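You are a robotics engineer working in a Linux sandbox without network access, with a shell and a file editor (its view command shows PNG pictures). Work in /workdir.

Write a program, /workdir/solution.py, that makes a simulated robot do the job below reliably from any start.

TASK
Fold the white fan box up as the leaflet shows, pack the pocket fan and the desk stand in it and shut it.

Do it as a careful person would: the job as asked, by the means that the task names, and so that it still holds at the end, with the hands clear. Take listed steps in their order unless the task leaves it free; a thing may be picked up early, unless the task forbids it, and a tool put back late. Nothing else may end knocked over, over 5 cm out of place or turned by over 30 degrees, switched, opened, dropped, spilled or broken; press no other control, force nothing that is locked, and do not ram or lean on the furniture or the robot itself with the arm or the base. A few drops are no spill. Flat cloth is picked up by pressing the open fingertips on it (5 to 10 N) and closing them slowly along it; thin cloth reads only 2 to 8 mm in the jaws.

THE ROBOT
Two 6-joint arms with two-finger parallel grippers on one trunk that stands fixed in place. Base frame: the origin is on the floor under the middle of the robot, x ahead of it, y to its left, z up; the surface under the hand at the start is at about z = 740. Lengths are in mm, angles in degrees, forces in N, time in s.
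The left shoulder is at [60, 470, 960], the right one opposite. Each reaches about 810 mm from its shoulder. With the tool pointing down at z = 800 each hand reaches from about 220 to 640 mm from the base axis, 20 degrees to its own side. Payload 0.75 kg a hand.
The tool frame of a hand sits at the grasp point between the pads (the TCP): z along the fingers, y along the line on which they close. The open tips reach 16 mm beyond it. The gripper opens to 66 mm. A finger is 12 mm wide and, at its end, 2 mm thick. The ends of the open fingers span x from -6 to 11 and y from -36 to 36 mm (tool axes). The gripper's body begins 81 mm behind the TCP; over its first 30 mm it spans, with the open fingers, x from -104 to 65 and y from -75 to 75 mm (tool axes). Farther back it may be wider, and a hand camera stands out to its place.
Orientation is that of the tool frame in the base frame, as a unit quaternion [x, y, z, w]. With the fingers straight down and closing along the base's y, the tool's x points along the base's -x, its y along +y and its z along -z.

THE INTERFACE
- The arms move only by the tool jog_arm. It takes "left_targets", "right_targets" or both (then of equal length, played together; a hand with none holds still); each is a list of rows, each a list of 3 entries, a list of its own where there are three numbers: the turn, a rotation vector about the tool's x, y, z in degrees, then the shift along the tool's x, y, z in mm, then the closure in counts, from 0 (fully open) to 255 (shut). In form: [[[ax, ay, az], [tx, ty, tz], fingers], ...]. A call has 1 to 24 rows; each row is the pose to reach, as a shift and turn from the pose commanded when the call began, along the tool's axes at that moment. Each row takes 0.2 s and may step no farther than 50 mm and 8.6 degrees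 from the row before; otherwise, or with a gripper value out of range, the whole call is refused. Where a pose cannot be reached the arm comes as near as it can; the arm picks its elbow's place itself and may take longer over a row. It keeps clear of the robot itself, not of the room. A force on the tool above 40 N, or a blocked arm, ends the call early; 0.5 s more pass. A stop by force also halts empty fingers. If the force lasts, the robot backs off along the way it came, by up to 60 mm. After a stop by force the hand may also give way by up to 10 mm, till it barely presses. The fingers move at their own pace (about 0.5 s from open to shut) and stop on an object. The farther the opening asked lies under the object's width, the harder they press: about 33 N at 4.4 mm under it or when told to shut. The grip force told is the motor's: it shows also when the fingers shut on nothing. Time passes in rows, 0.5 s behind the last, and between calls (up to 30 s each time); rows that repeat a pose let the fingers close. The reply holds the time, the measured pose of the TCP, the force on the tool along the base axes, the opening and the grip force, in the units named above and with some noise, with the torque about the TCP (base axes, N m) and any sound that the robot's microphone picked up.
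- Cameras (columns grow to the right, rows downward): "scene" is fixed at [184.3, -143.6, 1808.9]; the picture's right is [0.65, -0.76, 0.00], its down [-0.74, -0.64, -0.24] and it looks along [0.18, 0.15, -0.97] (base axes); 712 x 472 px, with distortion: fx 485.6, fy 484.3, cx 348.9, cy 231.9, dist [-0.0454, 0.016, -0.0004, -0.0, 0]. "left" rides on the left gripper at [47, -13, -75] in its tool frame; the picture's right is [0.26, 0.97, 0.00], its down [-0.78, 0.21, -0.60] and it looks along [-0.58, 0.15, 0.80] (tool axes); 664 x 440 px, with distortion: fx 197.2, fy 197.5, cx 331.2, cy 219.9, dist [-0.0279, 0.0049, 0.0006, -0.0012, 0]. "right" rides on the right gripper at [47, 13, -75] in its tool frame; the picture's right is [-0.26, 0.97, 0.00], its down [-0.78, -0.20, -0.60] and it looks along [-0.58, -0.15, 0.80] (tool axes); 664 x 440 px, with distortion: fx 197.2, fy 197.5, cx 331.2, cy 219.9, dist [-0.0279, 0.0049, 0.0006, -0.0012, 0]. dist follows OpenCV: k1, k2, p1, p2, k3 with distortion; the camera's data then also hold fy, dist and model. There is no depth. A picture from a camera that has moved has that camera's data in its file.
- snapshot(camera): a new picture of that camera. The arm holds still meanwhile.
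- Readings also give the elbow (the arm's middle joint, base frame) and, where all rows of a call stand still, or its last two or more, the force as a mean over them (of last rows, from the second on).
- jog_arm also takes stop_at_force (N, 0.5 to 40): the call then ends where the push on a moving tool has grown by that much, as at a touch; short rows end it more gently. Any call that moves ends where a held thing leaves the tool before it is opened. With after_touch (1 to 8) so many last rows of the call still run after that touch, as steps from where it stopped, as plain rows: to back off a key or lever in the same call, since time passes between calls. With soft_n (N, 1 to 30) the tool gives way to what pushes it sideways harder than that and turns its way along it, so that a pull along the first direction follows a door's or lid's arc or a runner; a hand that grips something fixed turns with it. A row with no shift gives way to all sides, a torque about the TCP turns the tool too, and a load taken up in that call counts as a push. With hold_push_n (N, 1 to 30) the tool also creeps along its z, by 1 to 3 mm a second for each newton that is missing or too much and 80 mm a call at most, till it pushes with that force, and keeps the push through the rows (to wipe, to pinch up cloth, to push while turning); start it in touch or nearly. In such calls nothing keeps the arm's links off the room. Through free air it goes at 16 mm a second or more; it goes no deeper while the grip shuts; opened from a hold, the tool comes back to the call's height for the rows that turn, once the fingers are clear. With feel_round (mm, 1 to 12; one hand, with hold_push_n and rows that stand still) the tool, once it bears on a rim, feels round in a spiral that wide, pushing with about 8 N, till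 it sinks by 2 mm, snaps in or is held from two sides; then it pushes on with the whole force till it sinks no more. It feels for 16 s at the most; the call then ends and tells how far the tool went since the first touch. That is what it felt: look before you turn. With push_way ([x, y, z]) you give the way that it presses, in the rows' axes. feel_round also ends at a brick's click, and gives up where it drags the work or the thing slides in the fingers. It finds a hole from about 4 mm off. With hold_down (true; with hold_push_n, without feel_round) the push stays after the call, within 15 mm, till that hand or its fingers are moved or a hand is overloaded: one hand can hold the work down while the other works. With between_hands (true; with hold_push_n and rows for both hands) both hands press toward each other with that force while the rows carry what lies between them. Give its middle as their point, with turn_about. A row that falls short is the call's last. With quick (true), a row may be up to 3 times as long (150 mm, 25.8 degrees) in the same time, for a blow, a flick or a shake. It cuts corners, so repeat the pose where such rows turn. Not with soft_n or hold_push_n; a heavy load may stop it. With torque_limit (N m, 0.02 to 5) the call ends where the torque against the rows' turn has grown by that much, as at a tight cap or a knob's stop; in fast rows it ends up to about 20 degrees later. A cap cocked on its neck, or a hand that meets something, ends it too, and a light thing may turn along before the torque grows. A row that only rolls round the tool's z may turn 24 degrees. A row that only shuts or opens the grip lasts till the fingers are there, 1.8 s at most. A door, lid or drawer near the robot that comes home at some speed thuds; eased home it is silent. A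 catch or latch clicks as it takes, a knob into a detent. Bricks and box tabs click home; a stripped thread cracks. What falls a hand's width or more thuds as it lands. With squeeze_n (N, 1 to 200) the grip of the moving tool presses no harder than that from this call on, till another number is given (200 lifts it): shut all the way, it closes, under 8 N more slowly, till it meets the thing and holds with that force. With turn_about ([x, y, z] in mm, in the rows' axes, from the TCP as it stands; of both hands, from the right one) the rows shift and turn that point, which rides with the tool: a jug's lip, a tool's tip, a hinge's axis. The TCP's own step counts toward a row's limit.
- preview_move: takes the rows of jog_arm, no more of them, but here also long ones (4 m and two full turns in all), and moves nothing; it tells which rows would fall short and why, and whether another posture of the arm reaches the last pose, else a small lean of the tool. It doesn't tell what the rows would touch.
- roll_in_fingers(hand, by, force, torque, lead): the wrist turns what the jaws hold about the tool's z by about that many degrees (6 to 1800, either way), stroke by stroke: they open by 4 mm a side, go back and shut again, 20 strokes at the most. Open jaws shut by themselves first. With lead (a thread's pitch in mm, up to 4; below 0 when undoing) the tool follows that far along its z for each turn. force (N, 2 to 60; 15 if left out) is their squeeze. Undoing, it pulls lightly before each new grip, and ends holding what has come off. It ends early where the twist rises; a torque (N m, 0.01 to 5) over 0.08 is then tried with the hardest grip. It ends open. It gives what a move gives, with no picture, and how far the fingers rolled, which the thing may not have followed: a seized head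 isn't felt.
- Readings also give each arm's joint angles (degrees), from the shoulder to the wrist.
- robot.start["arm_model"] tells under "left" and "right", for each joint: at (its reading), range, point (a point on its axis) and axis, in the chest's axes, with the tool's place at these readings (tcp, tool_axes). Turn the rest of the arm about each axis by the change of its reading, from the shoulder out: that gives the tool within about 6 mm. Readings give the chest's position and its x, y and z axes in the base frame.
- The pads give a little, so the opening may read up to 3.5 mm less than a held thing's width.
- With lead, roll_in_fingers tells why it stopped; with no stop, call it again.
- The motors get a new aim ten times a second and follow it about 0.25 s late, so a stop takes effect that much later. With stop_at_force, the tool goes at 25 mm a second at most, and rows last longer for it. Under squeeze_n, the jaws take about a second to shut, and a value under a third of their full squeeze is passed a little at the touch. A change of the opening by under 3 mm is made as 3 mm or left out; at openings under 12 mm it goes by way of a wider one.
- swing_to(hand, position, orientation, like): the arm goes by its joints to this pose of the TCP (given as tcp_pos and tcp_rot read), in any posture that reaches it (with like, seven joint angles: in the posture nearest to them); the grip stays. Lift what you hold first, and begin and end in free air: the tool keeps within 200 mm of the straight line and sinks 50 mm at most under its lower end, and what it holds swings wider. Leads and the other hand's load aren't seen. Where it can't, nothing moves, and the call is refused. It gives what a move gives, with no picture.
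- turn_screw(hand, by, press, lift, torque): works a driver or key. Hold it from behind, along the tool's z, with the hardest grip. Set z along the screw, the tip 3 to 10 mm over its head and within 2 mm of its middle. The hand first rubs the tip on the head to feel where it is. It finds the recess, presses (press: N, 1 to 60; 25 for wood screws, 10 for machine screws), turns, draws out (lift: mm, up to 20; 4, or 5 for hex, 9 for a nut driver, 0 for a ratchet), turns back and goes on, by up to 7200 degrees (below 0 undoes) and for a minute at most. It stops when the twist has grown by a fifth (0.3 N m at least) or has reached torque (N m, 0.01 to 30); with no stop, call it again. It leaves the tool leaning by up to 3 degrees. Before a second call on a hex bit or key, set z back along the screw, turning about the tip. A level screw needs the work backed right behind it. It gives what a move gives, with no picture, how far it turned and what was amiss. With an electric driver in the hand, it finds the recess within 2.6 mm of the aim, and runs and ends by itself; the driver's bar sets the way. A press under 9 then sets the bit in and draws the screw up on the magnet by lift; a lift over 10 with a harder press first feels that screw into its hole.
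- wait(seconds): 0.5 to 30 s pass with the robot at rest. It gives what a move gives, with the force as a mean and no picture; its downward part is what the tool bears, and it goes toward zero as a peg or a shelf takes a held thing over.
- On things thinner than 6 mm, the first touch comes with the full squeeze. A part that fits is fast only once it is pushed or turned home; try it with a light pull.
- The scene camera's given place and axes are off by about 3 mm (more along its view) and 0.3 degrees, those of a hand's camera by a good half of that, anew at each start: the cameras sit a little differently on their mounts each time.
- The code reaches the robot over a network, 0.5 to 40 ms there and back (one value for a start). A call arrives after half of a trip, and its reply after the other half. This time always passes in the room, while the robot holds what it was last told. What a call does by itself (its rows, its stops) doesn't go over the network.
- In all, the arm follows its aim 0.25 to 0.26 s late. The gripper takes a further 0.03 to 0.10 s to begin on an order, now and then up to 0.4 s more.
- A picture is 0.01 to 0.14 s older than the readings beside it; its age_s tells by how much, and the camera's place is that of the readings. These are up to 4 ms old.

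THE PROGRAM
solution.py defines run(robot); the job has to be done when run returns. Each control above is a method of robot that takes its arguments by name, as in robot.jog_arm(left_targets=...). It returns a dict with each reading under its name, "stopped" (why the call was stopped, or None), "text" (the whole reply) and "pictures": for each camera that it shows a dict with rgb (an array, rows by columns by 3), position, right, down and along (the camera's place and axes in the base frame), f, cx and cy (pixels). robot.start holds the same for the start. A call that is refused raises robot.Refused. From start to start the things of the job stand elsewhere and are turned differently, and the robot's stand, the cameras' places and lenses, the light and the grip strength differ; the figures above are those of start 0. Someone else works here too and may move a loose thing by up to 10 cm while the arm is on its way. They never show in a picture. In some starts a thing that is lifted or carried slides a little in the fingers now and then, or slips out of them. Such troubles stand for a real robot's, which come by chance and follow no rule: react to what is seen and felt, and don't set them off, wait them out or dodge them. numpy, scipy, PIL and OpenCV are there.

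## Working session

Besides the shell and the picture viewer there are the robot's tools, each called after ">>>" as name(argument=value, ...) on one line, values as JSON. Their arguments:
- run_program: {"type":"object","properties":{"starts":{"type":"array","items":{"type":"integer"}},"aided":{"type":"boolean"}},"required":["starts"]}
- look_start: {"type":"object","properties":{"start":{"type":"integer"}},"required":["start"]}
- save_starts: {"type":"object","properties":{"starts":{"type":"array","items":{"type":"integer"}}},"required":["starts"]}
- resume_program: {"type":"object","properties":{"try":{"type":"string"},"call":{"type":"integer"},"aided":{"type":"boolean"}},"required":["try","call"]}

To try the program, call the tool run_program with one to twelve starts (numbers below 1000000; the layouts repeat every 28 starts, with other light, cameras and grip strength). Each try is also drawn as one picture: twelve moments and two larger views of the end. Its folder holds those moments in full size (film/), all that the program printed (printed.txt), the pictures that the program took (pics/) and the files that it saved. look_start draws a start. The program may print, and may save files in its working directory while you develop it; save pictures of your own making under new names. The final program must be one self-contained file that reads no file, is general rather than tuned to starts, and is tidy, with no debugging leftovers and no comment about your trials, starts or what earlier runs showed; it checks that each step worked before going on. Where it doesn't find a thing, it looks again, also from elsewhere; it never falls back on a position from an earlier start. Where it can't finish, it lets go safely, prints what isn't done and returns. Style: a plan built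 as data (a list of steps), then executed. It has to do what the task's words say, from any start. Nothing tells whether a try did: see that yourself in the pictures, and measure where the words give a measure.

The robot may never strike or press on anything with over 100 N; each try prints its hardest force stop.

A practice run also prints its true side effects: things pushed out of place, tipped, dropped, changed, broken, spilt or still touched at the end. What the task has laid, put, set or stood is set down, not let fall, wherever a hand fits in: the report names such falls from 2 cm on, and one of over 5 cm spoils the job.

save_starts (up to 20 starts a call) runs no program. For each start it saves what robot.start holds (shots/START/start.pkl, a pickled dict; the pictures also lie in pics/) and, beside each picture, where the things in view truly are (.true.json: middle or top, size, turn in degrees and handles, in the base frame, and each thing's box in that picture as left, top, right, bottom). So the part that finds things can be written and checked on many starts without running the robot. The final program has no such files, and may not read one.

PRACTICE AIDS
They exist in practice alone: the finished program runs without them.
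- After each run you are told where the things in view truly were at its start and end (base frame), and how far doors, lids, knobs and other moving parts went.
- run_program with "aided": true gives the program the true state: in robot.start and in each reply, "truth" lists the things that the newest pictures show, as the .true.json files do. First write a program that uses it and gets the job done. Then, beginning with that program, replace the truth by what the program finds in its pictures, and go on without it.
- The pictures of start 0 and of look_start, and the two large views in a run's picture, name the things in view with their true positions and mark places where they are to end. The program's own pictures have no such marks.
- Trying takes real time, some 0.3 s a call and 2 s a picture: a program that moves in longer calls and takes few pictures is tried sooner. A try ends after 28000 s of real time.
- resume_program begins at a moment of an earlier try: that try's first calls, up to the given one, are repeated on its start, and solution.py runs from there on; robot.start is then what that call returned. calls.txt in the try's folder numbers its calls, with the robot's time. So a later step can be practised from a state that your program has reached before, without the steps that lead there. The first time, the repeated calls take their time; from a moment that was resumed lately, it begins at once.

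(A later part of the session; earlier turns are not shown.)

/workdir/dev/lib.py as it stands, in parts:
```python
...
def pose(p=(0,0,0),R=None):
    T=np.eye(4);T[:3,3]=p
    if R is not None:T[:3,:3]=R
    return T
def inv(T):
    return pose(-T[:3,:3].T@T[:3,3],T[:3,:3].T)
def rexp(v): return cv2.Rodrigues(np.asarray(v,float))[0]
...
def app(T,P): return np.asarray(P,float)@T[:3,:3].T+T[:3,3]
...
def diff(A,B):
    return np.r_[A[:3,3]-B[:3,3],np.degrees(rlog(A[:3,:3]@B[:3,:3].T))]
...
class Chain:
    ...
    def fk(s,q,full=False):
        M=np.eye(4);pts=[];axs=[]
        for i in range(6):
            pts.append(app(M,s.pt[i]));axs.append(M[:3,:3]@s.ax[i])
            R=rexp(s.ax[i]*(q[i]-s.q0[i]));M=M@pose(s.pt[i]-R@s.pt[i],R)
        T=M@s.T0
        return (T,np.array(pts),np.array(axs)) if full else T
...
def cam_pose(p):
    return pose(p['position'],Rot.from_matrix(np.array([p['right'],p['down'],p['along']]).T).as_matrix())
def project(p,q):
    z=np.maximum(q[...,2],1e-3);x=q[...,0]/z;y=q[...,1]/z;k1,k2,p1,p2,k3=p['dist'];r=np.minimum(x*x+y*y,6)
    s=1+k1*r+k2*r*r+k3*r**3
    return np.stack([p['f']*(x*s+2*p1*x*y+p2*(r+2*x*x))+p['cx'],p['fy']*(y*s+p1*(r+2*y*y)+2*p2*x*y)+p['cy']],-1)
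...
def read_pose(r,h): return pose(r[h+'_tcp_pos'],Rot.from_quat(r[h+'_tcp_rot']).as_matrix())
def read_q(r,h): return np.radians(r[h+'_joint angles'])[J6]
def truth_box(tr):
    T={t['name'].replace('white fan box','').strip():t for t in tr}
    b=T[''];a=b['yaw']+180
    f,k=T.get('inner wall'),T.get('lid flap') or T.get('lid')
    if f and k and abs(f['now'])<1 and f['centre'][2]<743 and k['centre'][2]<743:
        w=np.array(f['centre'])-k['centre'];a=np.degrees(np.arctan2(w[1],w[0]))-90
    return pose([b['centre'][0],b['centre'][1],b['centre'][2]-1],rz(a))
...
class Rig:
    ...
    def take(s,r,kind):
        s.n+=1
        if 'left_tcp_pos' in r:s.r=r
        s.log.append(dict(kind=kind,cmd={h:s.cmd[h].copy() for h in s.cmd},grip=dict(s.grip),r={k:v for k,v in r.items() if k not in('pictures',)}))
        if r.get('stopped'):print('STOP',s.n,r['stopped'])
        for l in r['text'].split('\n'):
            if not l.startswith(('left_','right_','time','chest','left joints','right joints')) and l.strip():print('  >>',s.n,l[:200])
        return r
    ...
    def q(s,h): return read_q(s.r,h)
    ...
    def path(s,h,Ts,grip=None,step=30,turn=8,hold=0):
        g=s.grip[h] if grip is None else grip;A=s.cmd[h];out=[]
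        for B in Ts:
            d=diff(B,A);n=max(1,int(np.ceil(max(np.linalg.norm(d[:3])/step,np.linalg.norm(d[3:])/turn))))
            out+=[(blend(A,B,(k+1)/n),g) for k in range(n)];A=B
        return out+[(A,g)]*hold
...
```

>>> run_program(starts=[1,21,6], aided=true)

```text
start 1: the program ran to its end; ended at 115 s after 105 calls; force stops 0; side effects: none; picture: runs/004_start1/film.png
truly, at the start (base frame, mm): white fan box middle [415.0, -42.0, 741.0], turned 178.0 degrees; pocket fan middle [498.0, 366.0, 751.0], turned 101.0 degrees; white fan box inside top [415.0, -43.0, 743.0], turned 178.0 degrees; desk stand middle [467.0, -378.0, 748.0], turned 8.0 degrees; white fan box lid middle [410.0, -218.0, 741.0], turned to -0.0 degrees (shut 90.0, open 0.0); white fan box inner wall middle [419.0, 108.0, 741.0], turned to -0.0 degrees (shut 90.0, open 0.0); white fan box right front ear middle [265.0, 53.0, 741.0], turned to -0.0 degrees (shut 90.0, open 0.0); white fan box lid flap middle [407.0, -299.0, 741.0], turned to -0.0 degrees (shut 90.0, open 0.0); white fan box wall top middle [418.0, 79.0, 741.0], turned to -0.0 degrees (shut 90.0, open 0.0); white fan box front wall middle [418.0, 49.0, 741.0], turned to -0.0 degrees (shut 90.0, open 0.0); white fan box back wall middle [412.0, -132.0, 741.0], turned to -0.0 degrees (shut 90.0, open 0.0); white fan box right lid wing middle [268.0, -217.0, 741.0], turned to 0.0 degrees (shut 90.0, open 0.0); white fan box right side middle [262.0, -37.0, 741.0], turned to 0.0 degrees (shut 90.0, open 0.0); white fan box left lid wing middle [551.0, -225.0, 741.0], turned to 0.0 degrees (shut 90.0, open 0.0); white fan box right back ear middle [259.0, -127.0, 741.0], turned to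 0.0 degrees (shut 90.0, open 0.0); white fan box left back ear middle [565.0, -136.0, 741.0], turned to 0.0 degrees (shut 90.0, open 0.0)
truly, at the end (base frame, mm): white fan box middle [415.0, -42.0, 741.0], turned 178.0 degrees; pocket fan middle [498.0, 366.0, 751.0], turned 101.0 degrees; white fan box inside top [415.0, -43.0, 743.0], turned 178.0 degrees; desk stand middle [467.0, -378.0, 748.0], turned 8.0 degrees; white fan box front wall middle [418.0, 49.0, 741.0], turned to -0.0 degrees (shut 90.0, open 0.0); white fan box wall top middle [418.0, 79.0, 741.0], turned to -0.0 degrees (shut 90.0, open 0.0); white fan box right side middle [262.0, -37.0, 741.0], turned to 0.0 degrees (shut 90.0, open 0.0); white fan box inner wall middle [419.0, 108.0, 741.0], turned to -0.0 degrees (shut 90.0, open 0.0); white fan box right front ear middle [265.0, 53.0, 741.0], turned to -0.0 degrees (shut 90.0, open 0.0); white fan box back wall middle [412.0, -132.0, 741.0], turned to -0.0 degrees (shut 90.0, open 0.0); white fan box right back ear middle [259.0, -127.0, 741.0], turned to 0.0 degrees (shut 90.0, open 0.0); white fan box left side middle [568.0, -46.0, 741.0], turned to 0.0 degrees (shut 90.0, open 0.0); white fan box left front ear middle [571.0, 44.0, 741.0], turned to -0.0 degrees (shut 90.0, open 0.0); white fan box lid middle [410.0, -218.0, 741.0], turned to -0.0 degrees (shut 90.0, open 0.0); white fan box left back ear middle [565.0, -136.0, 741.0], turned to 0.0 degrees (shut 90.0, open 0.0); white fan box right lid wing middle [268.0, -217.0, 741.0], turned to 0.0 degrees (shut 90.0, open 0.0)
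truly, parts that move: white fan box lid turns from 90 (shut) to 0 (open) degrees: -0 at the start, -0 to -0 on the way, -0 at the end; white fan box inner wall turns from 90 (shut) to 0 (open) degrees: -0 at the start, -0 to -0 on the way, -0 at the end; white fan box right front ear turns from 90 (shut) to 0 (open) degrees: -0 at the start, -0 to -0 on the way, -0 at the end; white fan box lid flap turns from 90 (shut) to 0 (open) degrees: -0 at the start, -0 to -0 on the way, -0 at the end; white fan box wall top turns from 90 (shut) to 0 (open) degrees: -0 at the start, -0 to -0 on the way, -0 at the end; white fan box front wall turns from 90 (shut) to 0 (open) degrees: -0 at the start, -0 to -0 on the way, -0 at the end; white fan box back wall turns from 90 (shut) to 0 (open) degrees: -0 at the start, -0 to -0 on the way, -0 at the end; white fan box right lid wing turns from 90 (shut) to 0 (open) degrees: 0 at the start, 0 to 0 on the way, 0 at the end
 >> 27 taken
  >> 29 taken
  >> 31 taken
  >> 33 taken
  >> 35 taken
  >> 37 taken
  >> 39 taken
  >> 41 taken
  >> 43 taken
  >> 45 taken
  >> 47 taken
  >> 49 taken
  >> 51 taken
  >> 53 taken
  >> 54 left hand out of reach, approached as far as the arm can: row 1 (row 1: the arm is stretched; short by 11.0 mm and 0.0 degrees)
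  >> 55 right hand out of reach, approached as far as the arm can: row 9 (row 9: the arm would meet the other arm; short by 11.0 mm and 3.0 degrees)
  >> 56 taken
  >> 58 taken
  >> 60 taken
  >> 62 taken
  >> 64 taken
  >> 65 right hand out of reach, approached as far as the arm can: row 2 (row 2: the arm would meet the other arm; short by 15.0 mm and 9.0 degrees)
  >> 66 taken
  >> 67 right hand out of reach, approached as far as the arm can: row 1 (row 1: the arm would meet the other arm; short by 4.0 mm and 1.0 degrees)
  >> 68 taken
  >> 69 right hand out of reach, approached as far as the arm can: row 2 (row 2: the arm would meet the other arm; short by 12.0 mm and 5.0 degrees)
  >> 70 taken
  >> 71 right hand out of reach, approached as far as the arm can: row 1 (row 1: the arm would meet the other arm; short by 5.0 mm and 7.0 degrees)
  >> 72 taken
  >> 74 taken
  >> 75 right hand out of reach, approached as far as the arm can: row 4 (row 4: the arm would meet the other arm; short by 13.0 mm and 7.0 degrees)
  >> 76 taken
  >> 77 right hand out of reach, approached as far as the arm can: row 1 (row 1: the arm would meet the other arm; short by 6.0 mm and 6.0 degrees)
  >> 78 taken
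  >> 79 right hand out of reach, approached as far as the arm can: row 1 (row 1: the arm would meet the other arm; short by 18.0 mm and 6.0 degrees)
  >> 80 taken
  >> 82 taken
  >> 84 taken
  >> 86 taken
  >> 88 taken
  >> 90 taken
  >> 92 taken
  >> 94 taken
  >> 95 right hand out of reach, approached as far as the arm can: row 3 (row 3: the arm would meet the other arm; short by 19.0 mm and 9.0 degrees)
  >> 96 taken
  >> 98 taken
  >> 99 right hand out of reach, approached as far as the arm can: row 4 (row 4: joint 6 at its end (1 is at the shoulder); short by 11.0 mm and 6.0 degrees)
  >> 100 taken
  >> 101 right hand out of reach, approached as far as the arm can: row 1 (row 1: joint 6 at its end (1 is at the shoulder); short by 28.0 mm and 5.0 degrees)
  >> 102 taken
  >> 104 taken
  >> 105 right hand out of reach, approached as far as the arm can: row 11 (row 11: joint 6 at its end (1 is at the shoulder); short by 26.0 mm and 7.0 degrees)

start 21: the program ran to its end; ended at 130 s after 105 calls; force stops 0; side effects: none; picture: runs/004_start21/film.png
truly, at the start (base frame, mm): white fan box middle [393.0, 94.0, 741.0], turned -178.0 degrees; pocket fan middle [329.0, 394.0, 751.0], turned 43.0 degrees; white fan box inside top [393.0, 93.0, 743.0], turned -178.0 degrees; desk stand middle [471.0, -259.0, 748.0], turned -125.0 degrees; white fan box inner wall middle [388.0, 244.0, 741.0], turned to -0.0 degrees (shut 90.0, open 0.0); white fan box wall top middle [389.0, 215.0, 741.0], turned to -0.0 degrees (shut 90.0, open 0.0); white fan box front wall middle [390.0, 185.0, 741.0], turned to -0.0 degrees (shut 90.0, open 0.0); white fan box left front ear middle [543.0, 189.0, 741.0], turned to -0.0 degrees (shut 90.0, open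 0.0); white fan box right back ear middle [243.0, -1.0, 741.0], turned to 0.0 degrees (shut 90.0, open 0.0); white fan box right lid wing middle [258.0, -90.0, 741.0], turned to 0.0 degrees (shut 90.0, open 0.0); white fan box back wall middle [396.0, 4.0, 741.0], turned to -0.0 degrees (shut 90.0, open 0.0); white fan box right side middle [240.0, 89.0, 741.0], turned to 0.0 degrees (shut 90.0, open 0.0); white fan box lid middle [399.0, -82.0, 741.0], turned to -0.0 degrees (shut 90.0, open 0.0); white fan box left side middle [546.0, 99.0, 741.0], turned to 0.0 degrees (shut 90.0, open 0.0); white fan box lid flap middle [402.0, -163.0, 741.0], turned to -0.0 degrees (shut 90.0, open 0.0); white fan box right front ear middle [237.0, 179.0, 741.0], turned to -0.0 degrees (shut 90.0, open 0.0)
truly, at the end (base frame, mm): white fan box middle [393.0, 94.0, 741.0], turned -178.0 degrees; pocket fan middle [329.0, 394.0, 751.0], turned 43.0 degrees; white fan box inside top [393.0, 93.0, 743.0], turned -178.0 degrees; desk stand middle [471.0, -259.0, 748.0], turned -125.0 degrees; white fan box inner wall middle [388.0, 244.0, 741.0], turned to -0.0 degrees (shut 90.0, open 0.0); white fan box wall top middle [389.0, 215.0, 741.0], turned to -0.0 degrees (shut 90.0, open 0.0); white fan box right front ear middle [237.0, 179.0, 741.0], turned to -0.0 degrees (shut 90.0, open 0.0); white fan box front wall middle [390.0, 185.0, 741.0], turned to -0.0 degrees (shut 90.0, open 0.0); white fan box lid flap middle [402.0, -163.0, 741.0], turned to -0.0 degrees (shut 90.0, open 0.0); white fan box right lid wing middle [258.0, -90.0, 741.0], turned to 0.0 degrees (shut 90.0, open 0.0); white fan box right side middle [240.0, 89.0, 741.0], turned to 0.0 degrees (shut 90.0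, open 0.0); white fan box left front ear middle [543.0, 189.0, 741.0], turned to -0.0 degrees (shut 90.0, open 0.0); white fan box lid middle [399.0, -82.0, 741.0], turned to -0.0 degrees (shut 90.0, open 0.0)
truly, parts that move: white fan box inner wall turns from 90 (shut) to 0 (open) degrees: -0 at the start, -0 to -0 on the way, -0 at the end; white fan box wall top turns from 90 (shut) to 0 (open) degrees: -0 at the start, -0 to -0 on the way, -0 at the end; white fan box front wall turns from 90 (shut) to 0 (open) degrees: -0 at the start, -0 to -0 on the way, -0 at the end; white fan box left front ear turns from 90 (shut) to 0 (open) degrees: -0 at the start, -0 to -0 on the way, -0 at the end; white fan box right back ear turns from 90 (shut) to 0 (open) degrees: 0 at the start, 0 to 0 on the way, 0 at the end; white fan box right lid wing turns from 90 (shut) to 0 (open) degrees: 0 at the start, 0 to 0 on the way, 0 at the end; white fan box back wall turns from 90 (shut) to 0 (open) degrees: -0 at the start, -0 to -0 on the way, -0 at the end; white fan box right side turns from 90 (shut) to 0 (open) degrees: 0 at the start, 0 to 0 on the way, 0 at the end
  >> 3 taken
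  >> 5 taken
  >> 7 taken
  >> 9 taken
  >> 11 taken
  >> 13 taken
  >> 15 taken
  >> 17 taken
  >> 19 taken
  >> 21 taken
  >> 23 taken
  >> 25 taken
  >> 27 taken
  >> 29 taken
  >> 31 taken
  >> 33 taken
  >> 35 taken
  >> 37 taken
  >> 39 taken
  >> 41 taken
  >> 43 taken
  >> 45 taken
  >> 47 taken
  >> 49 taken
  >> 51 taken
  >> 53 taken
  >> 56 taken
  >> 58 taken
  >> 60 taken
  >> 62 taken
  >> 64 taken
  >> 66 taken
  >> 68 taken
  >> 70 taken
  >> 72 taken
  >> 74 taken
  >> 76 taken
  >> 78 taken
  >> 80 taken
  >> 82 taken
  >> 84 taken
  >> 86 taken
  >> 88 taken
  >> 90 taken
  >> 92 taken
  >> 94 taken
  >> 96 taken
  >> 98 taken
  >> 100 taken
  >> 102 taken
  >> 104 taken

start 6: the program ran to its end; ended at 126 s after 105 calls; force stops 0; side effects: none; picture: runs/004_start6/film.png
truly, at the start (base frame, mm): white fan box middle [390.0, 84.0, 741.0], turned -176.0 degrees; pocket fan middle [424.0, 479.0, 751.0], turned 21.0 degrees; white fan box inside top [390.0, 82.0, 743.0], turned -176.0 degrees; desk stand middle [328.0, -264.0, 748.0], turned -4.0 degrees; white fan box inner wall middle [381.0, 233.0, 741.0], turned to -0.0 degrees (shut 90.0, open 0.0); white fan box wall top middle [382.0, 204.0, 741.0], turned to -0.0 degrees (shut 90.0, open 0.0); white fan box front wall middle [384.0, 174.0, 741.0], turned to -0.0 degrees (shut 90.0, open 0.0); white fan box right lid wing middle [260.0, -104.0, 741.0], turned to 0.0 degrees (shut 90.0, open 0.0); white fan box right front ear middle [232.0, 164.0, 741.0], turned to -0.0 degrees (shut 90.0, open 0.0); white fan box right back ear middle [243.0, -16.0, 741.0], turned to 0.0 degrees (shut 90.0, open 0.0); white fan box left front ear middle [537.0, 183.0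, 741.0], turned to -0.0 degrees (shut 90.0, open 0.0); white fan box lid middle [401.0, -92.0, 741.0], turned to -0.0 degrees (shut 90.0, open 0.0); white fan box back wall middle [396.0, -7.0, 741.0], turned to -0.0 degrees (shut 90.0, open 0.0); white fan box right side middle [237.0, 74.0, 741.0], turned to 0.0 degrees (shut 90.0, open 0.0); white fan box lid flap middle [406.0, -173.0, 741.0], turned to -0.0 degrees (shut 90.0, open 0.0); white fan box left side middle [543.0, 93.0, 741.0], turned to 0.0 degrees (shut 90.0, open 0.0)
truly, at the end (base frame, mm): white fan box middle [390.0, 84.0, 741.0], turned -176.0 degrees; pocket fan middle [424.0, 479.0, 751.0], turned 21.0 degrees; white fan box inside top [390.0, 82.0, 743.0], turned -176.0 degrees; desk stand middle [328.0, -264.0, 748.0], turned -4.0 degrees; white fan box inner wall middle [381.0, 233.0, 741.0], turned to -0.0 degrees (shut 90.0, open 0.0); white fan box wall top middle [382.0, 204.0, 741.0], turned to -0.0 degrees (shut 90.0, open 0.0); white fan box front wall middle [384.0, 174.0, 741.0], turned to -0.0 degrees (shut 90.0, open 0.0); white fan box right front ear middle [232.0, 164.0, 741.0], turned to -0.0 degrees (shut 90.0, open 0.0); white fan box lid flap middle [406.0, -173.0, 741.0], turned to -0.0 degrees (shut 90.0, open 0.0); white fan box right lid wing middle [260.0, -104.0, 741.0], turned to 0.0 degrees (shut 90.0, open 0.0); white fan box left front ear middle [537.0, 183.0, 741.0], turned to -0.0 degrees (shut 90.0, open 0.0); white fan box lid middle [401.0, -92.0, 741.0], turned to -0.0 degrees (shut 90.0, open 0.0); white fan box right side middle [237.0, 74.0, 741.0], turned to 0.0 degrees (shut 90.0, open 0.0)
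truly, parts that move: white fan box inner wall turns from 90 (shut) to 0 (open) degrees: -0 at the start, -0 to -0 on the way, -0 at the end; white fan box wall top turns from 90 (shut) to 0 (open) degrees: -0 at the start, -0 to -0 on the way, -0 at the end; white fan box front wall turns from 90 (shut) to 0 (open) degrees: -0 at the start, -0 to -0 on the way, -0 at the end; white fan box right lid wing turns from 90 (shut) to 0 (open) degrees: 0 at the start, 0 to 0 on the way, 0 at the end; white fan box right front ear turns from 90 (shut) to 0 (open) degrees: -0 at the start, -0 to -0 on the way, -0 at the end; white fan box right back ear turns from 90 (shut) to 0 (open) degrees: 0 at the start, 0 to 0 on the way, 0 at the end; white fan box left front ear turns from 90 (shut) to 0 (open) degrees: -0 at the start, -0 to -0 on the way, -0 at the end; white fan box lid turns from 90 (shut) to 0 (open) degrees: -0 at the start, -0 to -0 on the way, -0 at the end
  >> 3 taken
  >> 5 taken
  >> 7 taken
  >> 9 taken
  >> 11 taken
  >> 13 taken
  >> 15 taken
  >> 17 taken
  >> 19 taken
  >> 21 taken
  >> 23 taken
  >> 25 taken
  >> 27 taken
  >> 29 taken
  >> 31 taken
  >> 33 taken
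  >> 35 taken
  >> 37 taken
  >> 39 taken
  >> 41 taken
  >> 43 taken
  >> 45 taken
  >> 47 taken
  >> 49 taken
  >> 51 taken
  >> 53 taken
  >> 56 taken
  >> 58 taken
  >> 60 taken
  >> 62 taken
  >> 64 taken
  >> 66 taken
  >> 68 taken
  >> 70 taken
  >> 72 taken
  >> 74 taken
  >> 76 taken
  >> 78 taken
  >> 80 taken
  >> 82 taken
  >> 84 taken
  >> 86 taken
  >> 88 taken
  >> 90 taken
  >> 92 taken
  >> 94 taken
  >> 96 taken
  >> 98 taken
  >> 100 taken
  >> 102 taken
  >> 104 taken
```

```bash
cd /workdir; sed -i "s/'right joints')) and/'right joints','taken')) and/" dev/lib.py; cat > dev/vis.py <<'E'
from lib import *
from scipy.spatial import cKDTree
HALF=1.4
def sym(pts): return pts+[(-u,v) for u,v in pts[::-1]]
def flip(pts,su,sv=1): return [(su*u,sv*v) for u,v in pts]
EAR=[(129.8,60.7),(177.5,60.7),(177.5,101),(167.7,120.7),(129.8,120.7)]
WING=[(122,-123.5),(132,-126.5),(141,-133),(150,-143),(159,-157),(167,-172),(167,-211),(122,-228)]
# name: parent, point on the crease, fold axis, outline
PANELS={'base':(None,None,None,sym([(126.5,-64.1),(126.5,64.1)])),
 'front':('base',(0,64.1),(1,0),sym([(127.5,64.1),(127.5,117.2)])),
 'rim':('front',(0,117.2),(1,0),sym([(123.5,117.2),(123.5,123.9)])),
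 'inner':('rim',(0,123.9),(1,0),sym([(123.5,123.9),(120.5,175.5),(87.5,175.5),(85.5,178.5),(54.5,178.5),(52.5,175.5)])),
 'back':('base',(0,-64.1),(-1,0),sym([(126.5,-117),(126.5,-64.1)])),
 'lid':('back',(0,-117),(-1,0),sym([(122,-235.2),(122,-117)])),
 'flap':('lid',(0,-235.2),(-1,0),sym([(105,-279.7),(117,-235.2)]))}
for su,e in((1,'far'),(-1,'near')):
    PANELS[e+' side']=('base',(su*126.5,0),(0,-su),flip([(126.5,-60.7),(179.7,-60.7),(179.7,60.7),(126.5,60.7)],su))
    PANELS[e+' front ear']=(e+' side',(0,60.7),(1,0),flip(EAR,su))
    PANELS[e+' back ear']=(e+' side',(0,-60.7),(-1,0),flip(EAR,su,-1))
    PANELS[e+' wing']=('lid',(su*122,0),(0,-su),flip(WING,su))
TRUTH={'front wall':'front','wall top':'rim','inner wall':'inner','back wall':'back','lid':'lid','lid flap':'flap'}
for a,b in(('left','far'),('right','near')):
    TRUTH.update({a+' side':b+' side',a+' front ear':b+' front ear',a+' back ear':b+' back ear',a+' lid wing':b+' wing'})
def truth_folds(tr):
    return {TRUTH[t['name'][14:]]:t['now'] for t in tr if t['name'][14:] in TRUTH}
def frames(folds):
    F={}
    for n,(par,pt,ax,_) in PANELS.items():
        if par is None:F[n]=np.eye(4);continue
        R=rexp(np.array([*ax,0.])*np.radians(folds.get(n,0)));p=np.array([*pt,HALF])
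        F[n]=F[par]@pose(p-R@p,R)
    return F
def _samples(step=4):
    P,D,K=[],[],[]
    for k,(n,(_,_,_,o)) in enumerate(PANELS.items()):
        o=np.array(o,float)
        for a,b in zip(o,np.roll(o,-1,0)):
            L=np.linalg.norm(b-a);m=max(1,int(L/step))
            for z in(0,2*HALF):
                for t in(np.arange(m)+.5)/m:P.append([*(a+(b-a)*t),z]);D.append([*((b-a)/L),0]);K.append(k)
    return np.array(P),np.array(D),np.array(K)
SP,SD,SK=_samples()
def place(folds,idx=slice(None),d=0):
    F=np.array(list(frames(folds).values()))[SK[idx]]
    return np.einsum('nij,nj->ni',F[:,:3,:3],SP[idx]+d*SD[idx])+F[:,:3,3]
def silhouette(pic,M,folds,up=2):
    """M: box -> camera. Samples on the outline of the box's picture, with outward normals."""
    H,W=pic['rgb'].shape[:2];mask=np.zeros((H*up,W*up),np.uint8)
    Q=app(M,place(folds));px=project(pic,Q)
    ok=(Q[:,2]>8)&(np.hypot(Q[:,0],Q[:,1])<2.4*Q[:,2])
    for k in range(len(PANELS)):
        for z in(0,2*HALF):
            s=(SK==k)&(SP[:,2]==z)&(Q[:,2]>8)
            if s.sum()>2:cv2.fillPoly(mask,[np.round((np.clip(px[s],-3000,3000)*up+(up-1)/2)*8).astype(np.int32)],1,shift=3)
    mask=cv2.morphologyEx(mask,cv2.MORPH_CLOSE,np.ones((5,5),np.uint8))
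    t=project(pic,app(M,place(folds,d=.5)))-px;t/=np.linalg.norm(t,axis=1)[:,None]+1e-9;n=np.c_[t[:,1],-t[:,0]]
    ok&=(px[:,0]>4)&(px[:,0]<W-5)&(px[:,1]>4)&(px[:,1]<H-5)
    i=np.flatnonzero(ok)
    def at(d):
        x=np.round((px[i]+d*n[i])*up+(up-1)/2).astype(int);return mask[x[:,1],x[:,0]]
    a,b=at(1.1)|at(3),at(-1.1)|at(-3);k=a!=b
    return i[k],(n[i]*np.where(a,-1,1)[:,None])[k],mask[::up,::up]
def edges(pic):
    """Sub-pixel points where white card meets the wooden top, with normals toward the top."""
    im=cv2.GaussianBlur(pic['rgb'].astype(np.float32),(0,0),.8);R,G,B=im[...,0],im[...,1],im[...,2]
    warm=np.log((R+8)/(B+8))
    gx,gy=cv2.Sobel(B,cv2.CV_32F,1,0)/8,cv2.Sobel(B,cv2.CV_32F,0,1)/8;g=np.hypot(gx,gy)
    y,x=np.nonzero(g[4:-4,4:-4]>5);x=x+4;y=y+4;n=-np.c_[gx[y,x],gy[y,x]]/g[y,x][:,None];p=np.c_[x,y].astype(np.float32)
    from scipy.ndimage import map_coordinates as mc
    def at(a,d):q=p+d*n;return mc(a,[q[:,1],q[:,0]],order=1,mode='nearest')
    a,b,c=at(g,-1),g[y,x],at(g,1);k=(b>=a)&(b>c)
    p=(p+n*(.5*(a-c)/np.minimum(a-2*b+c,-1e-6))[:,None])[k];n=n[k]
    wo,wi=at(warm,3.5),at(warm,-3);bo,bi=at(B,3.5),at(B,-3)
    k=(wo-wi>.17)&(bi>1.3*bo)&(at(R,3.5)>.25*at(R,-3))&(bi>45)
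    return p[k],n[k]
def twist(x): return pose(x[:3],rexp(np.radians(x[3:6])))
def fit_view(pic,C,folds={},gates=(40,25,15,8,4,2.5,2.5),sig=(30,30,30,10,10,10),E=None):
    """C: camera in box frame; refined."""
    ep,en=E or edges(pic);x=np.zeros(6)
    if len(ep)<20:return C,0,9,None
    tree=None
    for gate in gates:
        i,n,_=silhouette(pic,inv(C@twist(x)),folds);P=place(folds,i)
        if len(i)<10:return C,0,9,None
        tree=cKDTree(np.c_[ep,en*gate*1.5])
        for it in range(3):
            f=lambda x:project(pic,app(inv(C@twist(x)),P))
            px=f(x);d,j=tree.query(np.c_[px,n*gate*1.5]);k=d<gate*1.3
            r=((px-ep[j])*n).sum(1);J=np.stack([((f(x+1e-2*e)-px)*n).sum(1)*100 for e in np.eye(6)],1)
            w=k/(1+(r/(gate/4))**2);Pi=np.diag(1/np.array(sig)**2.)
            Hs=J.T@(J*w[:,None])+Pi;x-=np.linalg.solve(Hs,J.T@(w*r)+Pi@x)
    return C@twist(x),int(k.sum()),float(np.sqrt((w*r*r).sum()/max(w.sum(),1e-6))),Hs
def draw(pic,M,folds={},E=True,S=2):
    im=cv2.resize(pic['rgb'],None,fx=S,fy=S,interpolation=cv2.INTER_CUBIC)
    if E:
        for p in edges(pic)[0]:im[int(p[1]*S+S/2),int(p[0]*S+S/2)]=(0,0,255)
    i,n,_=silhouette(pic,M,folds)
    for p in project(pic,app(M,place(folds,i))):cv2.circle(im,(int(p[0]*S+S/2),int(p[1]*S+S/2)),1,(255,0,0),-1)
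    return im
def grid(ims,out,cols=3):
    h=max(i.shape[0] for i in ims);w=max(i.shape[1] for i in ims);W=np.zeros((h*((len(ims)+cols-1)//cols),w*cols,3),np.uint8)
    for k,i in enumerate(ims):W[h*(k//cols):h*(k//cols)+i.shape[0],w*(k%cols):w*(k%cols)+i.shape[1]]=i
    cv2.imwrite(out,W[...,::-1])
E
cat > /tmp/a.py <<'E'
import sys; sys.path.insert(0,'/workdir/dev')
from vis import *
import time
L=pickle.load(open(f'/workdir/runs/004_start{sys.argv[1]}/log.pkl','rb'))
B=truth_box(L['start']['truth']);ims=[];out=[]
ch={h:Chain(L['start']['arm_model'][h]) for h in('left','right')}
pickle.dump(ch,open('/workdir/dev/chains.pkl','wb'))
t0=time.time()
for s in L['shots']:
    p=s['pic'];h=s['cam'];C0=inv(B)@cam_pose(p)
    if s['tag']:continue
    C,n,rms,H=fit_view(p,C0)
    if h=='scene':print('scene',diff(C,C0),n,rms);ims.append(draw(p,inv(C),S=1));continue
    T=read_pose(s['r'],h);X=inv(T)@cam_pose(p);Tt=B@C@inv(X);q=read_q(s['r'],h)
    if len(sys.argv)>2:print(h[0],n,'%.2f'%rms,'true-read',diff(Tt,T),'read-cmd',diff(T,s['cmd'][h]),'fk',np.abs(diff(ch[h].fk(q),T)).max().round(1))
    out.append(dict(h=h,n=n,rms=rms,T=T,Tt=Tt,q=q,cmd=s['cmd'][h],H=H,X=X,f=s['r'][h+'_ft_force']))
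    if len(out)%9==0:ims.append(draw(p,inv(C),S=1))
pickle.dump((out,ch),open(f'/tmp/cal{sys.argv[1]}.pkl','wb'));print(time.time()-t0)
grid(ims,'/tmp/m.png',3)
E
ulimit -v 2500000; export OMP_NUM_THREADS=1; timeout 200 python3 /tmp/a.py 1;timeout 200 python3 /tmp/a.py 6; timeout 200 python3 /tmp/a.py 21 v
```

```text
scene [ 2.9 -3.7 -3.5 -0.   0.4  0.1] 645 0.18832148787530192
2.8010857105255127
scene [-1.5 -2.9  1.4 -0.1  0.1 -0.3] 771 0.2394414020311412
3.8436272144317627
scene [ 4.1 -7.  -0.6  0.3 -0.  -0.1] 774 0.20150202580429294
l 168 0.15 true-read [ 0.6  5.7 -1.9  0.8  1.   0. ] read-cmd [-2.6  2.4 -8.9  0.8  0.6 -0. ] fk 0.3
l 360 0.25 true-read [ 0.1  3.7  1.  -0.   0.9 -0.3] read-cmd [ -0.8   3.3 -16.8   1.9   1.3   0.3] fk 0.3
l 212 0.23 true-read [ 1.5  5.3 -1.9  1.1  0.8  0.2] read-cmd [ -1.3   1.9 -11.7   1.    0.8   0.2] fk 0.4
l 295 0.27 true-read [ 0.3  4.1  1.5 -0.2  1.  -0.3] read-cmd [-1.   5.8 -8.1  1.   0.7 -0. ] fk 0.3
l 282 0.22 true-read [ 0.9  5.   1.8  0.   1.2 -0.3] read-cmd [-2.7  2.4 -9.1  0.7  0.8 -0. ] fk 0.5
l 174 0.20 true-read [-0.3  2.9  3.  -0.5  0.8 -0.2] read-cmd [ -3.8   4.4 -19.7   1.1   1.9  -0.3] fk 0.3
l 162 0.14 true-read [-0.5  3.8  1.4 -0.5  0.7 -0.1] read-cmd [ -4.7   3.6 -18.    1.1   1.9  -0.1] fk 0.3
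l 257 0.27 true-read [1.2 8.2 0.  1.1 0.9 0.4] read-cmd [ -1.1   2.7 -12.5   1.3   1.2   0.2] fk 0.2
l 154 0.16 true-read [ 3.8  5.8  2.8  0.4  1.4 -0.3] read-cmd [-2.9  3.8 -7.6  1.   0.3 -0. ] fk 0.4
l 98 0.15 true-read [-2.   4.6 -0.1  0.2  1.  -0.2] read-cmd [ -4.4   3.4 -18.6   1.6   1.9  -0.3] fk 0.5
l 208 0.19 true-read [0.7 6.  0.4 0.8 1.1 0.3] read-cmd [-0.9  1.6 -4.3  0.3  0.4  0.2] fk 0.7
l 187 0.25 true-read [ 1.   4.9 -1.1  0.3  0.7 -0.2] read-cmd [ -1.5   2.7 -18.2   2.    0.8  -0.3] fk 0.2
l 199 0.15 true-read [ 0.   4.3  0.7 -0.1  0.9 -0.1] read-cmd [ -2.4   3.1 -16.    1.4   1.4  -0.1] fk 0.3
l 219 0.26 true-read [ 0.9  6.7 -0.3  0.6  1.2  0. ] read-cmd [-2.1  3.6 -6.9  0.5  0.7 -0.1] fk 0.6
l 180 0.19 true-read [ 1.   5.7 -2.2  0.7  0.7 -0. ] read-cmd [ -2.1   4.4 -17.1   1.9   1.3   0.1] fk 0.5
l 236 0.21 true-read [ 0.5  5.9 -0.4  0.9  1.2  0.2] read-cmd [-3.4  1.4 -8.8  0.9  0.9  0.2] fk 0.4
l 153 0.21 true-read [ 1.5  7.3 -2.1  0.6  0.7 -0. ] read-cmd [ -1.5   3.8 -15.9   1.9   1.   -0.1] fk 0.5
l 135 0.19 true-read [-0.2  6.  -1.5  0.8  0.9  0.5] read-cmd [-3.7  4.3 -8.2  0.6  1.   0.1] fk 0.1
l 192 0.21 true-read [-0.8  4.8 -2.3  0.4  0.8 -0.2] read-cmd [ -5.1   4.6 -26.4   2.3   2.   -0.6] fk 0.4
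l 316 0.27 true-read [ 0.7  6.9 -0.8  0.7  1.1 -0.1] read-cmd [ -2.1   1.6 -17.2   1.7   1.2   0.1] fk 0.6
l 164 0.15 true-read [1.1 3.5 1.2 0.3 1.4 0.2] read-cmd [-2.4  1.9 -6.7  0.7  0.7 -0.2] fk 0.1
l 125 0.16 true-read [-0.8  7.4 -1.7  0.8  0.4  0.4] read-cmd [ -2.5   1.4 -11.3   1.3   1.1  -0. ] fk 0.2
r 128 0.11 true-read [-8.3  1.9  3.4  1.5 -0.4 -0.4] read-cmd [-3.6 -3.8 -7.9 -1.3  0.9 -0.2] fk 0.4
r 121 0.20 true-read [-6.8  3.7  2.1  1.4 -0.8 -0.2] read-cmd [ -3.9  -2.2 -10.2  -0.8   1.    0.3] fk 0.3
r 164 0.18 true-read [-5.7  0.9  3.5  1.2 -0.6 -0.7] read-cmd [ -4.7  -4.  -19.1  -1.7   1.6  -0.1] fk 0.3
r 124 0.20 true-read [-2.7 -2.   2.9  0.8 -0.4 -1.1] read-cmd [-0.9 -5.1 -9.4 -1.   0.4 -0.3] fk 0.6
r 314 0.25 true-read [-4.  -1.7  2.7  1.1 -0.5 -0.9] read-cmd [ -3.4  -2.6 -15.9  -1.8   1.    0.3] fk 0.3
r 156 0.16 true-read [-3.1 -0.7  1.6  0.2 -0.8 -1.4] read-cmd [-0.9 -5.  -9.7 -1.1  0.6 -0.3] fk 0.5
r 245 0.33 true-read [-5.1  3.8  1.7  1.1 -0.8 -0.7] read-cmd [-3.1 -2.9 -8.5 -0.8  0.6  0.7] fk 0.3
r 116 0.14 true-read [-6.7  1.9  3.9  1.4 -0.5 -0.4] read-cmd [ -4.4  -6.4 -25.   -2.    1.6   0.2] fk 0.4
r 169 0.18 true-read [-4.7 -2.6  3.5  1.2 -0.2 -1. ] read-cmd [ -4.   -5.2 -15.1  -1.4   0.7   0.1] fk 0.5
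r 271 0.25 true-read [-2.7  0.2  2.9  0.9 -0.6 -0.9] read-cmd [ -2.9  -4.4 -24.6  -2.4   1.3  -0.3] fk 0.4
r 120 0.15 true-read [-6.1  2.2  3.5  1.2 -0.6 -0.7] read-cmd [ -2.3  -3.8 -10.7  -1.1   1.   -0.1] fk 0.8
r 187 0.28 true-read [-2.3  2.8  1.7  0.5 -0.8 -1.1] read-cmd [-1.9 -3.1 -9.9 -0.9  0.4 -0.1] fk 0.5
r 190 0.24 true-read [-7.7  1.2  2.4  1.6 -0.5 -0.3] read-cmd [ -2.2  -5.5 -28.5  -2.6   1.2   0. ] fk 0.7
r 181 0.23 true-read [-5.   3.3  1.4  1.1 -1.  -0.5] read-cmd [-0.4 -3.3 -9.9 -0.7  0.7  0.2] fk 0.5
r 181 0.18 true-read [-6.4  1.   3.1  1.4 -0.4 -0.5] read-cmd [ -2.5  -6.8 -24.   -2.6   1.   -0.2] fk 0.5
r 159 0.30 true-read [-5.4 -1.1  5.7  1.4  0.3 -0.7] read-cmd [ -1.1  -4.9 -12.4  -1.9   0.6  -0. ] fk 0.3
r 244 0.24 true-read [-4.5 -0.1  3.5  1.  -0.5 -1.1] read-cmd [ -2.   -5.6 -25.4  -2.    1.2  -0.1] fk 0.3
r 212 0.27 true-read [-2.1 -1.1  2.1  0.4 -0.6 -1.2] read-cmd [-2.  -3.  -8.7 -0.7  0.4 -0.3] fk 0.3
r 209 0.25 true-read [-7.6  3.2  3.2  1.5 -0.4 -0.4] read-cmd [-2.5 -4.8 -8.8 -1.1  0.3  0.1] fk 0.3
r 167 0.13 true-read [-8.3  1.7  0.7  1.7 -0.5  0.4] read-cmd [-2.6 -4.4 -9.6 -0.9  1.  -0.3] fk 0.4
r 279 0.27 true-read [-6.9  4.1  3.3  1.5 -0.5 -0.4] read-cmd [ -3.5  -3.4 -27.1  -2.6   1.2   0.2] fk 0.3
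r 147 0.17 true-read [-4.9  0.9  3.1  0.9 -0.6 -1.2] read-cmd [-1.4 -4.5 -9.7 -1.1  0.5 -0.6] fk 0.3
4.15179967880249
```

View /tmp/m.png

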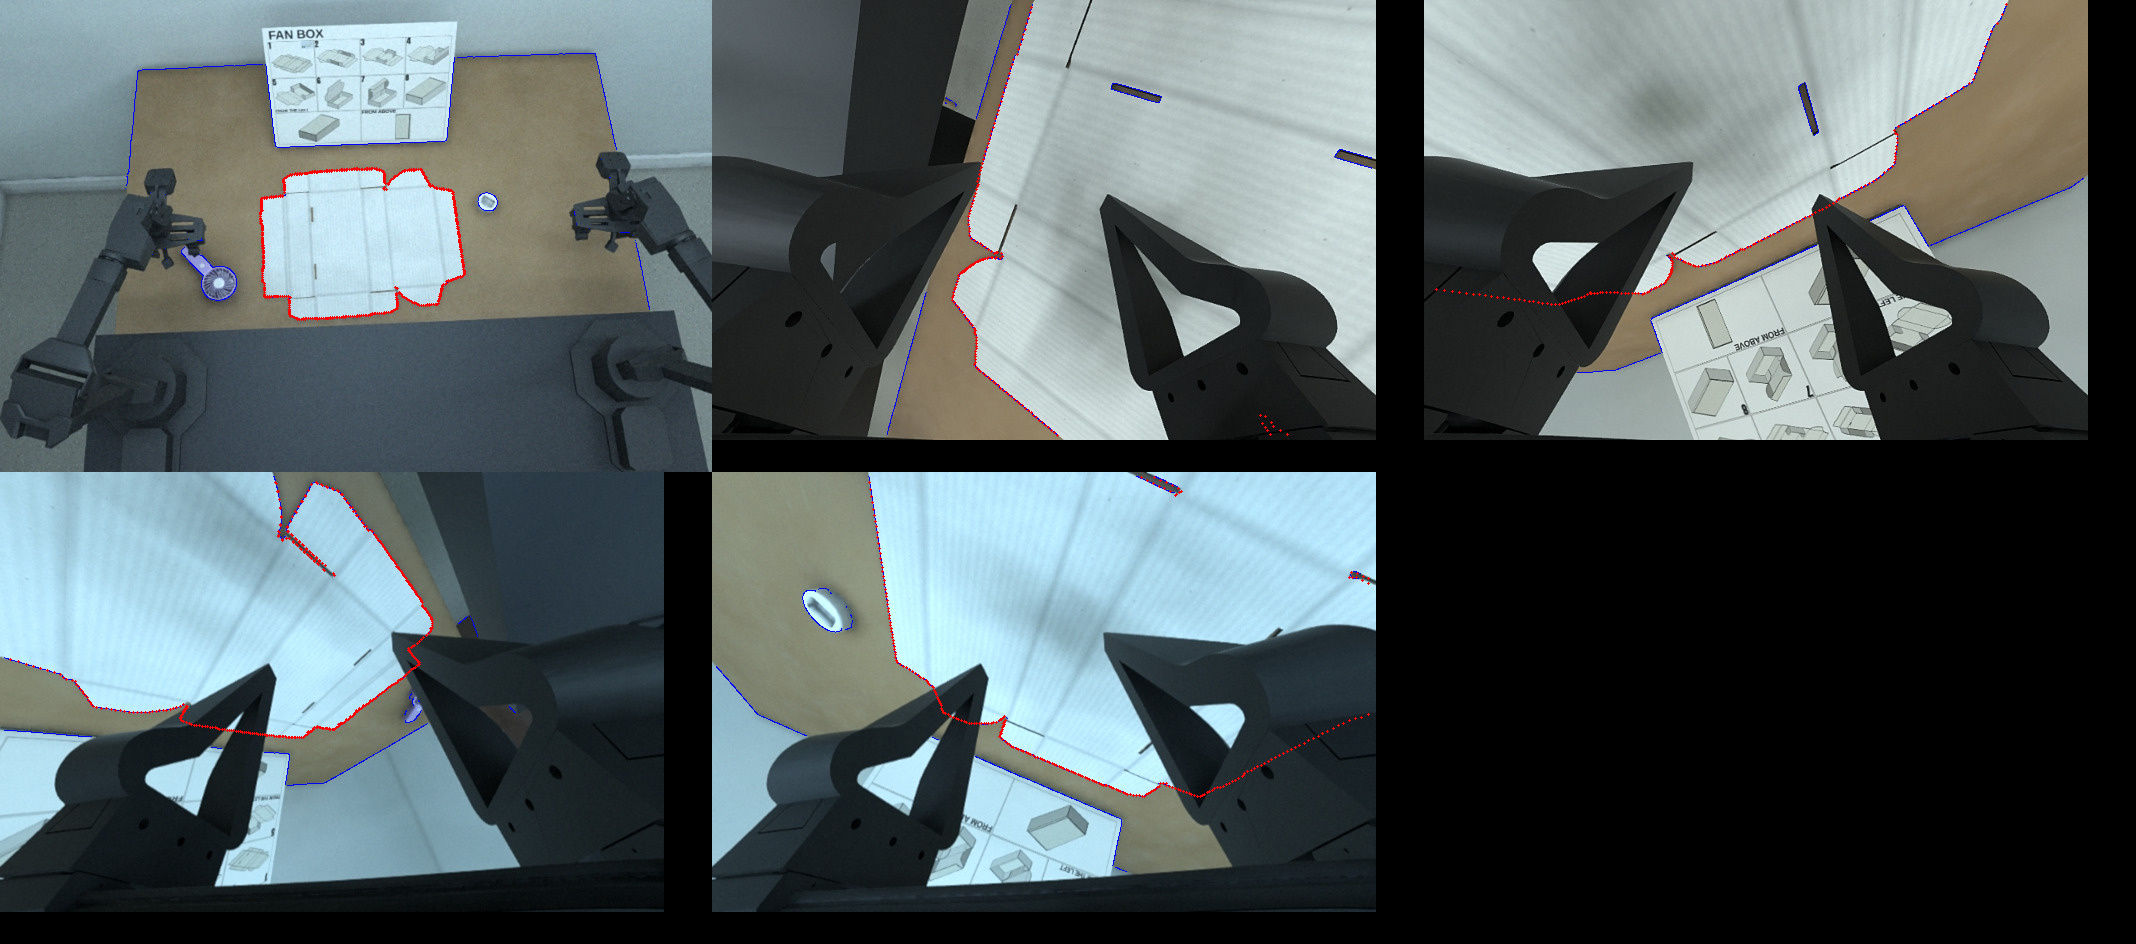

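```bash
cd /workdir; cat > /tmp/b.py <<'E'
import sys; sys.path.insert(0,'/workdir/dev')
from vis import *
from scipy.optimize import least_squares
np.set_printoptions(precision=2)
def grav(c,q):
    T,p,a=c.fk(q,True)
    ms=[(0.8,(p[1]+p[2])/2,1),(0.75,(p[2]*.4+p[3]*.6),2),(0.4,(p[3]+p[4])/2,3),(0.1,(p[4]+p[5])/2,4),(0.8,app(T,[-15,0,-95]),5)]
    t=np.zeros(6)
    for m,x,j in ms:
        for i in range(j+1):t[i]+=a[i]@np.cross(x-p[i],[0,0,-9.81*m])/1000
    return t
for st in(21,6,1):
    out,ch=pickle.load(open(f'/tmp/cal{st}.pkl','rb'))
    for h in ch:
        if st==1 and h=='right':continue
        O=[o for o in out if o['h']==h and o['rms']<.5 and o['n']>90];c=ch[h]
        qc=np.array([c.ik(o['cmd'],o['q'])[0] for o in O]);q=np.array([o['q'] for o in O]);G=np.array([grav(c,x) for x in q])
        dq=np.degrees(q-qc);mv=np.sign(np.diff(qc,axis=0))
        print(st,h,len(O))
        if st==21 and h=='left':
            for k in range(1,len(O)):print(dq[k],np.degrees(qc[k]-qc[k-1]).round(0),G[k])
        for mode in(0,1,2):
            def res(x):
                r=[]
                for k,(o,g) in enumerate(zip(O,G)):
                    e=x[:6]+(x[12:18]*g if mode else 0)+(x[18:24]*mv[k-1] if mode>1 and k else 0)
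                    T=c.fk(o['q']+np.radians(e))@inv(c.fk(o['q']))@o['T']@twist(x[6:12]);d=diff(T,o['Tt']);r+=[*d[:3],*(d[3:]*3)]
                return np.r_[r,x[:6]/3,x[6:9]/1.5,x[9:12]/.2,x[12:]/2]
            s=least_squares(res,np.zeros(24));r=s.fun[:6*len(O)].reshape(-1,6)
            print('  ',mode,'rms',r.std(0),'off',s.x[:6],'tool',s.x[6:12],s.x[12:18] if mode else '',s.x[18:] if mode>1 else '')
E
ulimit -v 2500000; export OMP_NUM_THREADS=1; timeout 300 python3 /tmp/b.py
```

```text
21 left 22
[-0.08  1.9   0.07 -0.45  0.1   0.36] [-17. -25.  33.  42.  -8. -11.] [ 0.    9.29  4.25 -0.22 -0.01  0.03]
[-0.11  1.07  0.19  0.25  0.03  0.03] [ 17.   8. -15. -35.  -1. -62.] [ 0.   10.19  4.56  0.12  0.15 -0.03]
[-0.25  0.08  1.37 -0.48 -0.28 -0.31] [-28.  11. -17.  35.  21.  20.] [ 0.   10.79  4.42 -0.33 -0.07  0.05]
[ 0.07  0.26  1.52 -0.01 -0.58 -0.23] [ 10.   8. -11. -10.  15.   2.] [ 0.   11.08  4.27 -0.19 -0.23  0.03]
[-0.15  2.19  0.11 -0.41  0.15 -0.27] [-20. -11.  29.  19. -27.  17.] [ 0.   10.36  4.06 -0.38 -0.16  0.05]
[-0.11  2.13  0.01 -0.28  0.13  0.08] [  2.  -8.  19.   4. -19. -14.] [ 0.    9.5   3.8  -0.35 -0.08  0.06]
[-0.24  1.93 -0.5   0.5   0.13 -0.4 ] [ 34.  -9.  16. -64.  -7.   7.] [ 0.    8.38  3.47  0.25 -0.06 -0.04]
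[ 0.09 -0.04  1.75 -0.37 -0.77  0.01] [ -9.  32. -61.  43.  52. -32.] [ 0.   11.06  4.07 -0.25 -0.35  0.05]
[-0.07  2.24 -0.23  0.37  0.55 -0.54] [ -6. -19.  29. -24. -37.  87.] [ 0.   10.18  4.18  0.23 -0.02 -0.02]
[-0.16  0.42  0.25  0.25 -0.08  0.1 ] [ 11.   3.   2.  -4.   7. -77.] [ 0.   10.05  3.97  0.16 -0.12 -0.02]
[ 0.1   2.16 -0.17 -0.48  0.11  0.09] [ -5.  -9.   5.  37.  -7. -31.] [ 0.    9.69  4.23 -0.36 -0.01  0.03]
[-0.02  2.   -0.09 -0.26  0.09 -0.02] [-15.  -2.  11.   3.  -6.  16.] [ 0.    9.17  3.9  -0.33 -0.05  0.05]
[-0.14  0.18  1.24  0.39 -0.62 -0.22] [ 21.  17. -30. -43.  25.  50.] [ 0.   10.58  4.14  0.27 -0.17 -0.04]
[-0.1   1.81 -0.06  0.11  0.5  -0.18] [ -2. -23.  37.  11. -53.  56.] [0.   8.84 4.15 0.14 0.32 0.03]
[0.13 0.62 0.58 0.28 0.11 0.24] [  -5.   13.  -31.  -18.   41. -108.] [ 0.   10.2   4.42  0.27  0.02 -0.03]
[ 0.01  1.89 -0.56 -0.75  0.79  0.47] [  0.  -3.  24.  33. -48.  20.] [ 0.    9.73  4.11 -0.07  0.43 -0.  ]
[-0.09  0.36  0.85  0.4  -0.12 -0.24] [ -1.   5. -11. -32.  24.  38.] [ 0.   10.08  4.18  0.25  0.16 -0.03]
[ 0.09  1.98  1.08 -0.05 -0.25 -0.5 ] [ -3.  -4. -11.  15.   7.  28.] [ 0.   10.31  4.63  0.18  0.27  0.01]
[0.02 1.99 0.06 0.25 0.01 0.18] [ 12.  -3.   5.  -4.  16. -41.] [ 0.    9.82  4.38  0.17  0.04 -0.02]
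[ 0.09  0.59  0.52  0.03 -0.15 -0.13] [ -7.  21. -21.   5.  30.  45.] [ 0.   10.72  3.95  0.19 -0.41 -0.06]
[ 0.21  1.66 -0.36  0.19  0.43 -0.14] [ -8. -39.  73. -27. -91.  -2.] [ 0.    6.99  3.39  0.12  0.32 -0.  ]
   0 rms [0.67 0.83 0.62 0.31 0.24 0.37] off [-0.62  0.07  0.13  0.48  0.69 -0.87] tool [ 1.16 -0.24 -0.86  0.06  0.11  0.  ]  
   1 rms [0.65 0.81 0.57 0.34 0.26 0.34] off [-0.62  0.34 -0.03  0.49  0.63 -0.86] tool [ 1.28 -0.22 -1.2   0.05  0.13  0.  ] [-0.   -0.02  0.04 -0.28 -0.11  0.3 ] 
   2 rms [0.63 0.73 0.58 0.36 0.25 0.35] off [-0.63  0.33 -0.18  0.49  0.66 -0.87] tool [ 1.27 -0.25 -1.2   0.04  0.13  0.  ] [ 0.   -0.02  0.07 -0.36 -0.07  0.63] [-0.04  0.01  0.04 -0.05  0.01  0.  ]
21 right 22
   0 rms [0.69 0.94 0.72 0.28 0.4  0.35] off [ 0.43 -0.55  1.14 -0.05 -1.64  1.12] tool [ 2.51  0.21 -3.3  -0.08 -0.25  0.  ]  
   1 rms [0.57 0.92 0.66 0.33 0.47 0.29] off [ 0.44 -1.02  1.2  -0.07 -1.55  1.15] tool [ 2.14  0.23 -2.87 -0.1  -0.3   0.  ] [ 0.    0.03  0.01  0.49 -0.25 -0.87] 
   2 rms [0.54 0.88 0.68 0.31 0.43 0.33] off [ 0.45 -1.02  1.37 -0.06 -1.64  1.16] tool [ 2.32  0.12 -2.67 -0.08 -0.26  0.  ] [-0.    0.03 -0.02  0.38 -0.01 -1.2 ] [ 0.04 -0.02 -0.04  0.    0.04  0.02]
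6 left 22
   0 rms [0.77 0.63 0.46 0.36 0.39 0.36] off [-1.06 -0.29  0.11  2.41  0.77  1.83] tool [-1.27 -1.19 -3.51  0.14 -0.05 -0.01]  
   1 rms [0.75 0.65 0.43 0.36 0.4  0.37] off [-1.06 -0.28 -0.08  2.41  0.74  1.83] tool [-1.26 -1.18 -3.57  0.14 -0.04 -0.01] [ 0.   -0.    0.05 -0.04 -0.02 -0.38] 
   2 rms [0.76 0.61 0.41 0.39 0.4  0.34] off [-1.07 -0.28 -0.28  2.42  0.74  1.83] tool [-1.19 -1.22 -3.56  0.13 -0.03 -0.01] [ 0.   -0.    0.1  -0.12 -0.06 -0.27] [-0.01  0.01  0.02 -0.03 -0.03 -0.04]
6 right 22
   0 rms [1.11 0.75 0.68 0.39 0.51 0.84] off [-0.27  0.68 -0.85 -0.47  1.14 -3.3 ] tool [-2.02 -0.82 -0.01 -0.01  0.08 -0.01]  
   1 rms [1.12 0.76 0.44 0.43 0.44 0.83] off [-0.28  1.55 -1.21 -0.44  1.15 -3.34] tool [-1.9  -0.78 -0.64  0.01  0.08 -0.01] [-0.   -0.07  0.06 -0.24 -0.18  0.52] 
   2 rms [1.09 0.76 0.42 0.46 0.47 0.74] off [-0.27  1.41 -1.23 -0.46  1.21 -3.33] tool [-1.84 -0.81 -0.28  0.01  0.08 -0.01] [-0.   -0.06  0.06 -0.2  -0.22  0.41] [ 0.03 -0.01  0.01  0.02 -0.02 -0.1 ]
1 left 21
   0 rms [1.14 4.21 0.98 0.48 0.66 0.95] off [-1.05 -0.05  0.54  2.38 -0.62  2.06] tool [-0.42 -0.99 -0.51  0.   -0.04 -0.01]  
   1 rms [1.08 4.05 0.98 0.82 0.65 1.03] off [-1.07 -0.46  0.54  2.4  -0.92  2.05] tool [-0.15 -0.95 -0.04 -0.04  0.05 -0.01] [ 0.    0.03  0.03 -0.44  1.15 -0.39] 
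   2 rms [1.21 3.74 1.02 0.88 0.77 1.01] off [-1.09 -0.13 -0.07  2.4  -0.97  2.04] tool [-0.4  -1.05 -1.48 -0.02  0.   -0.01] [ 0.    0.01  0.15 -0.71  0.96  0.35] [-0.15  0.01  0.05 -0.21  0.01  0.07]
```

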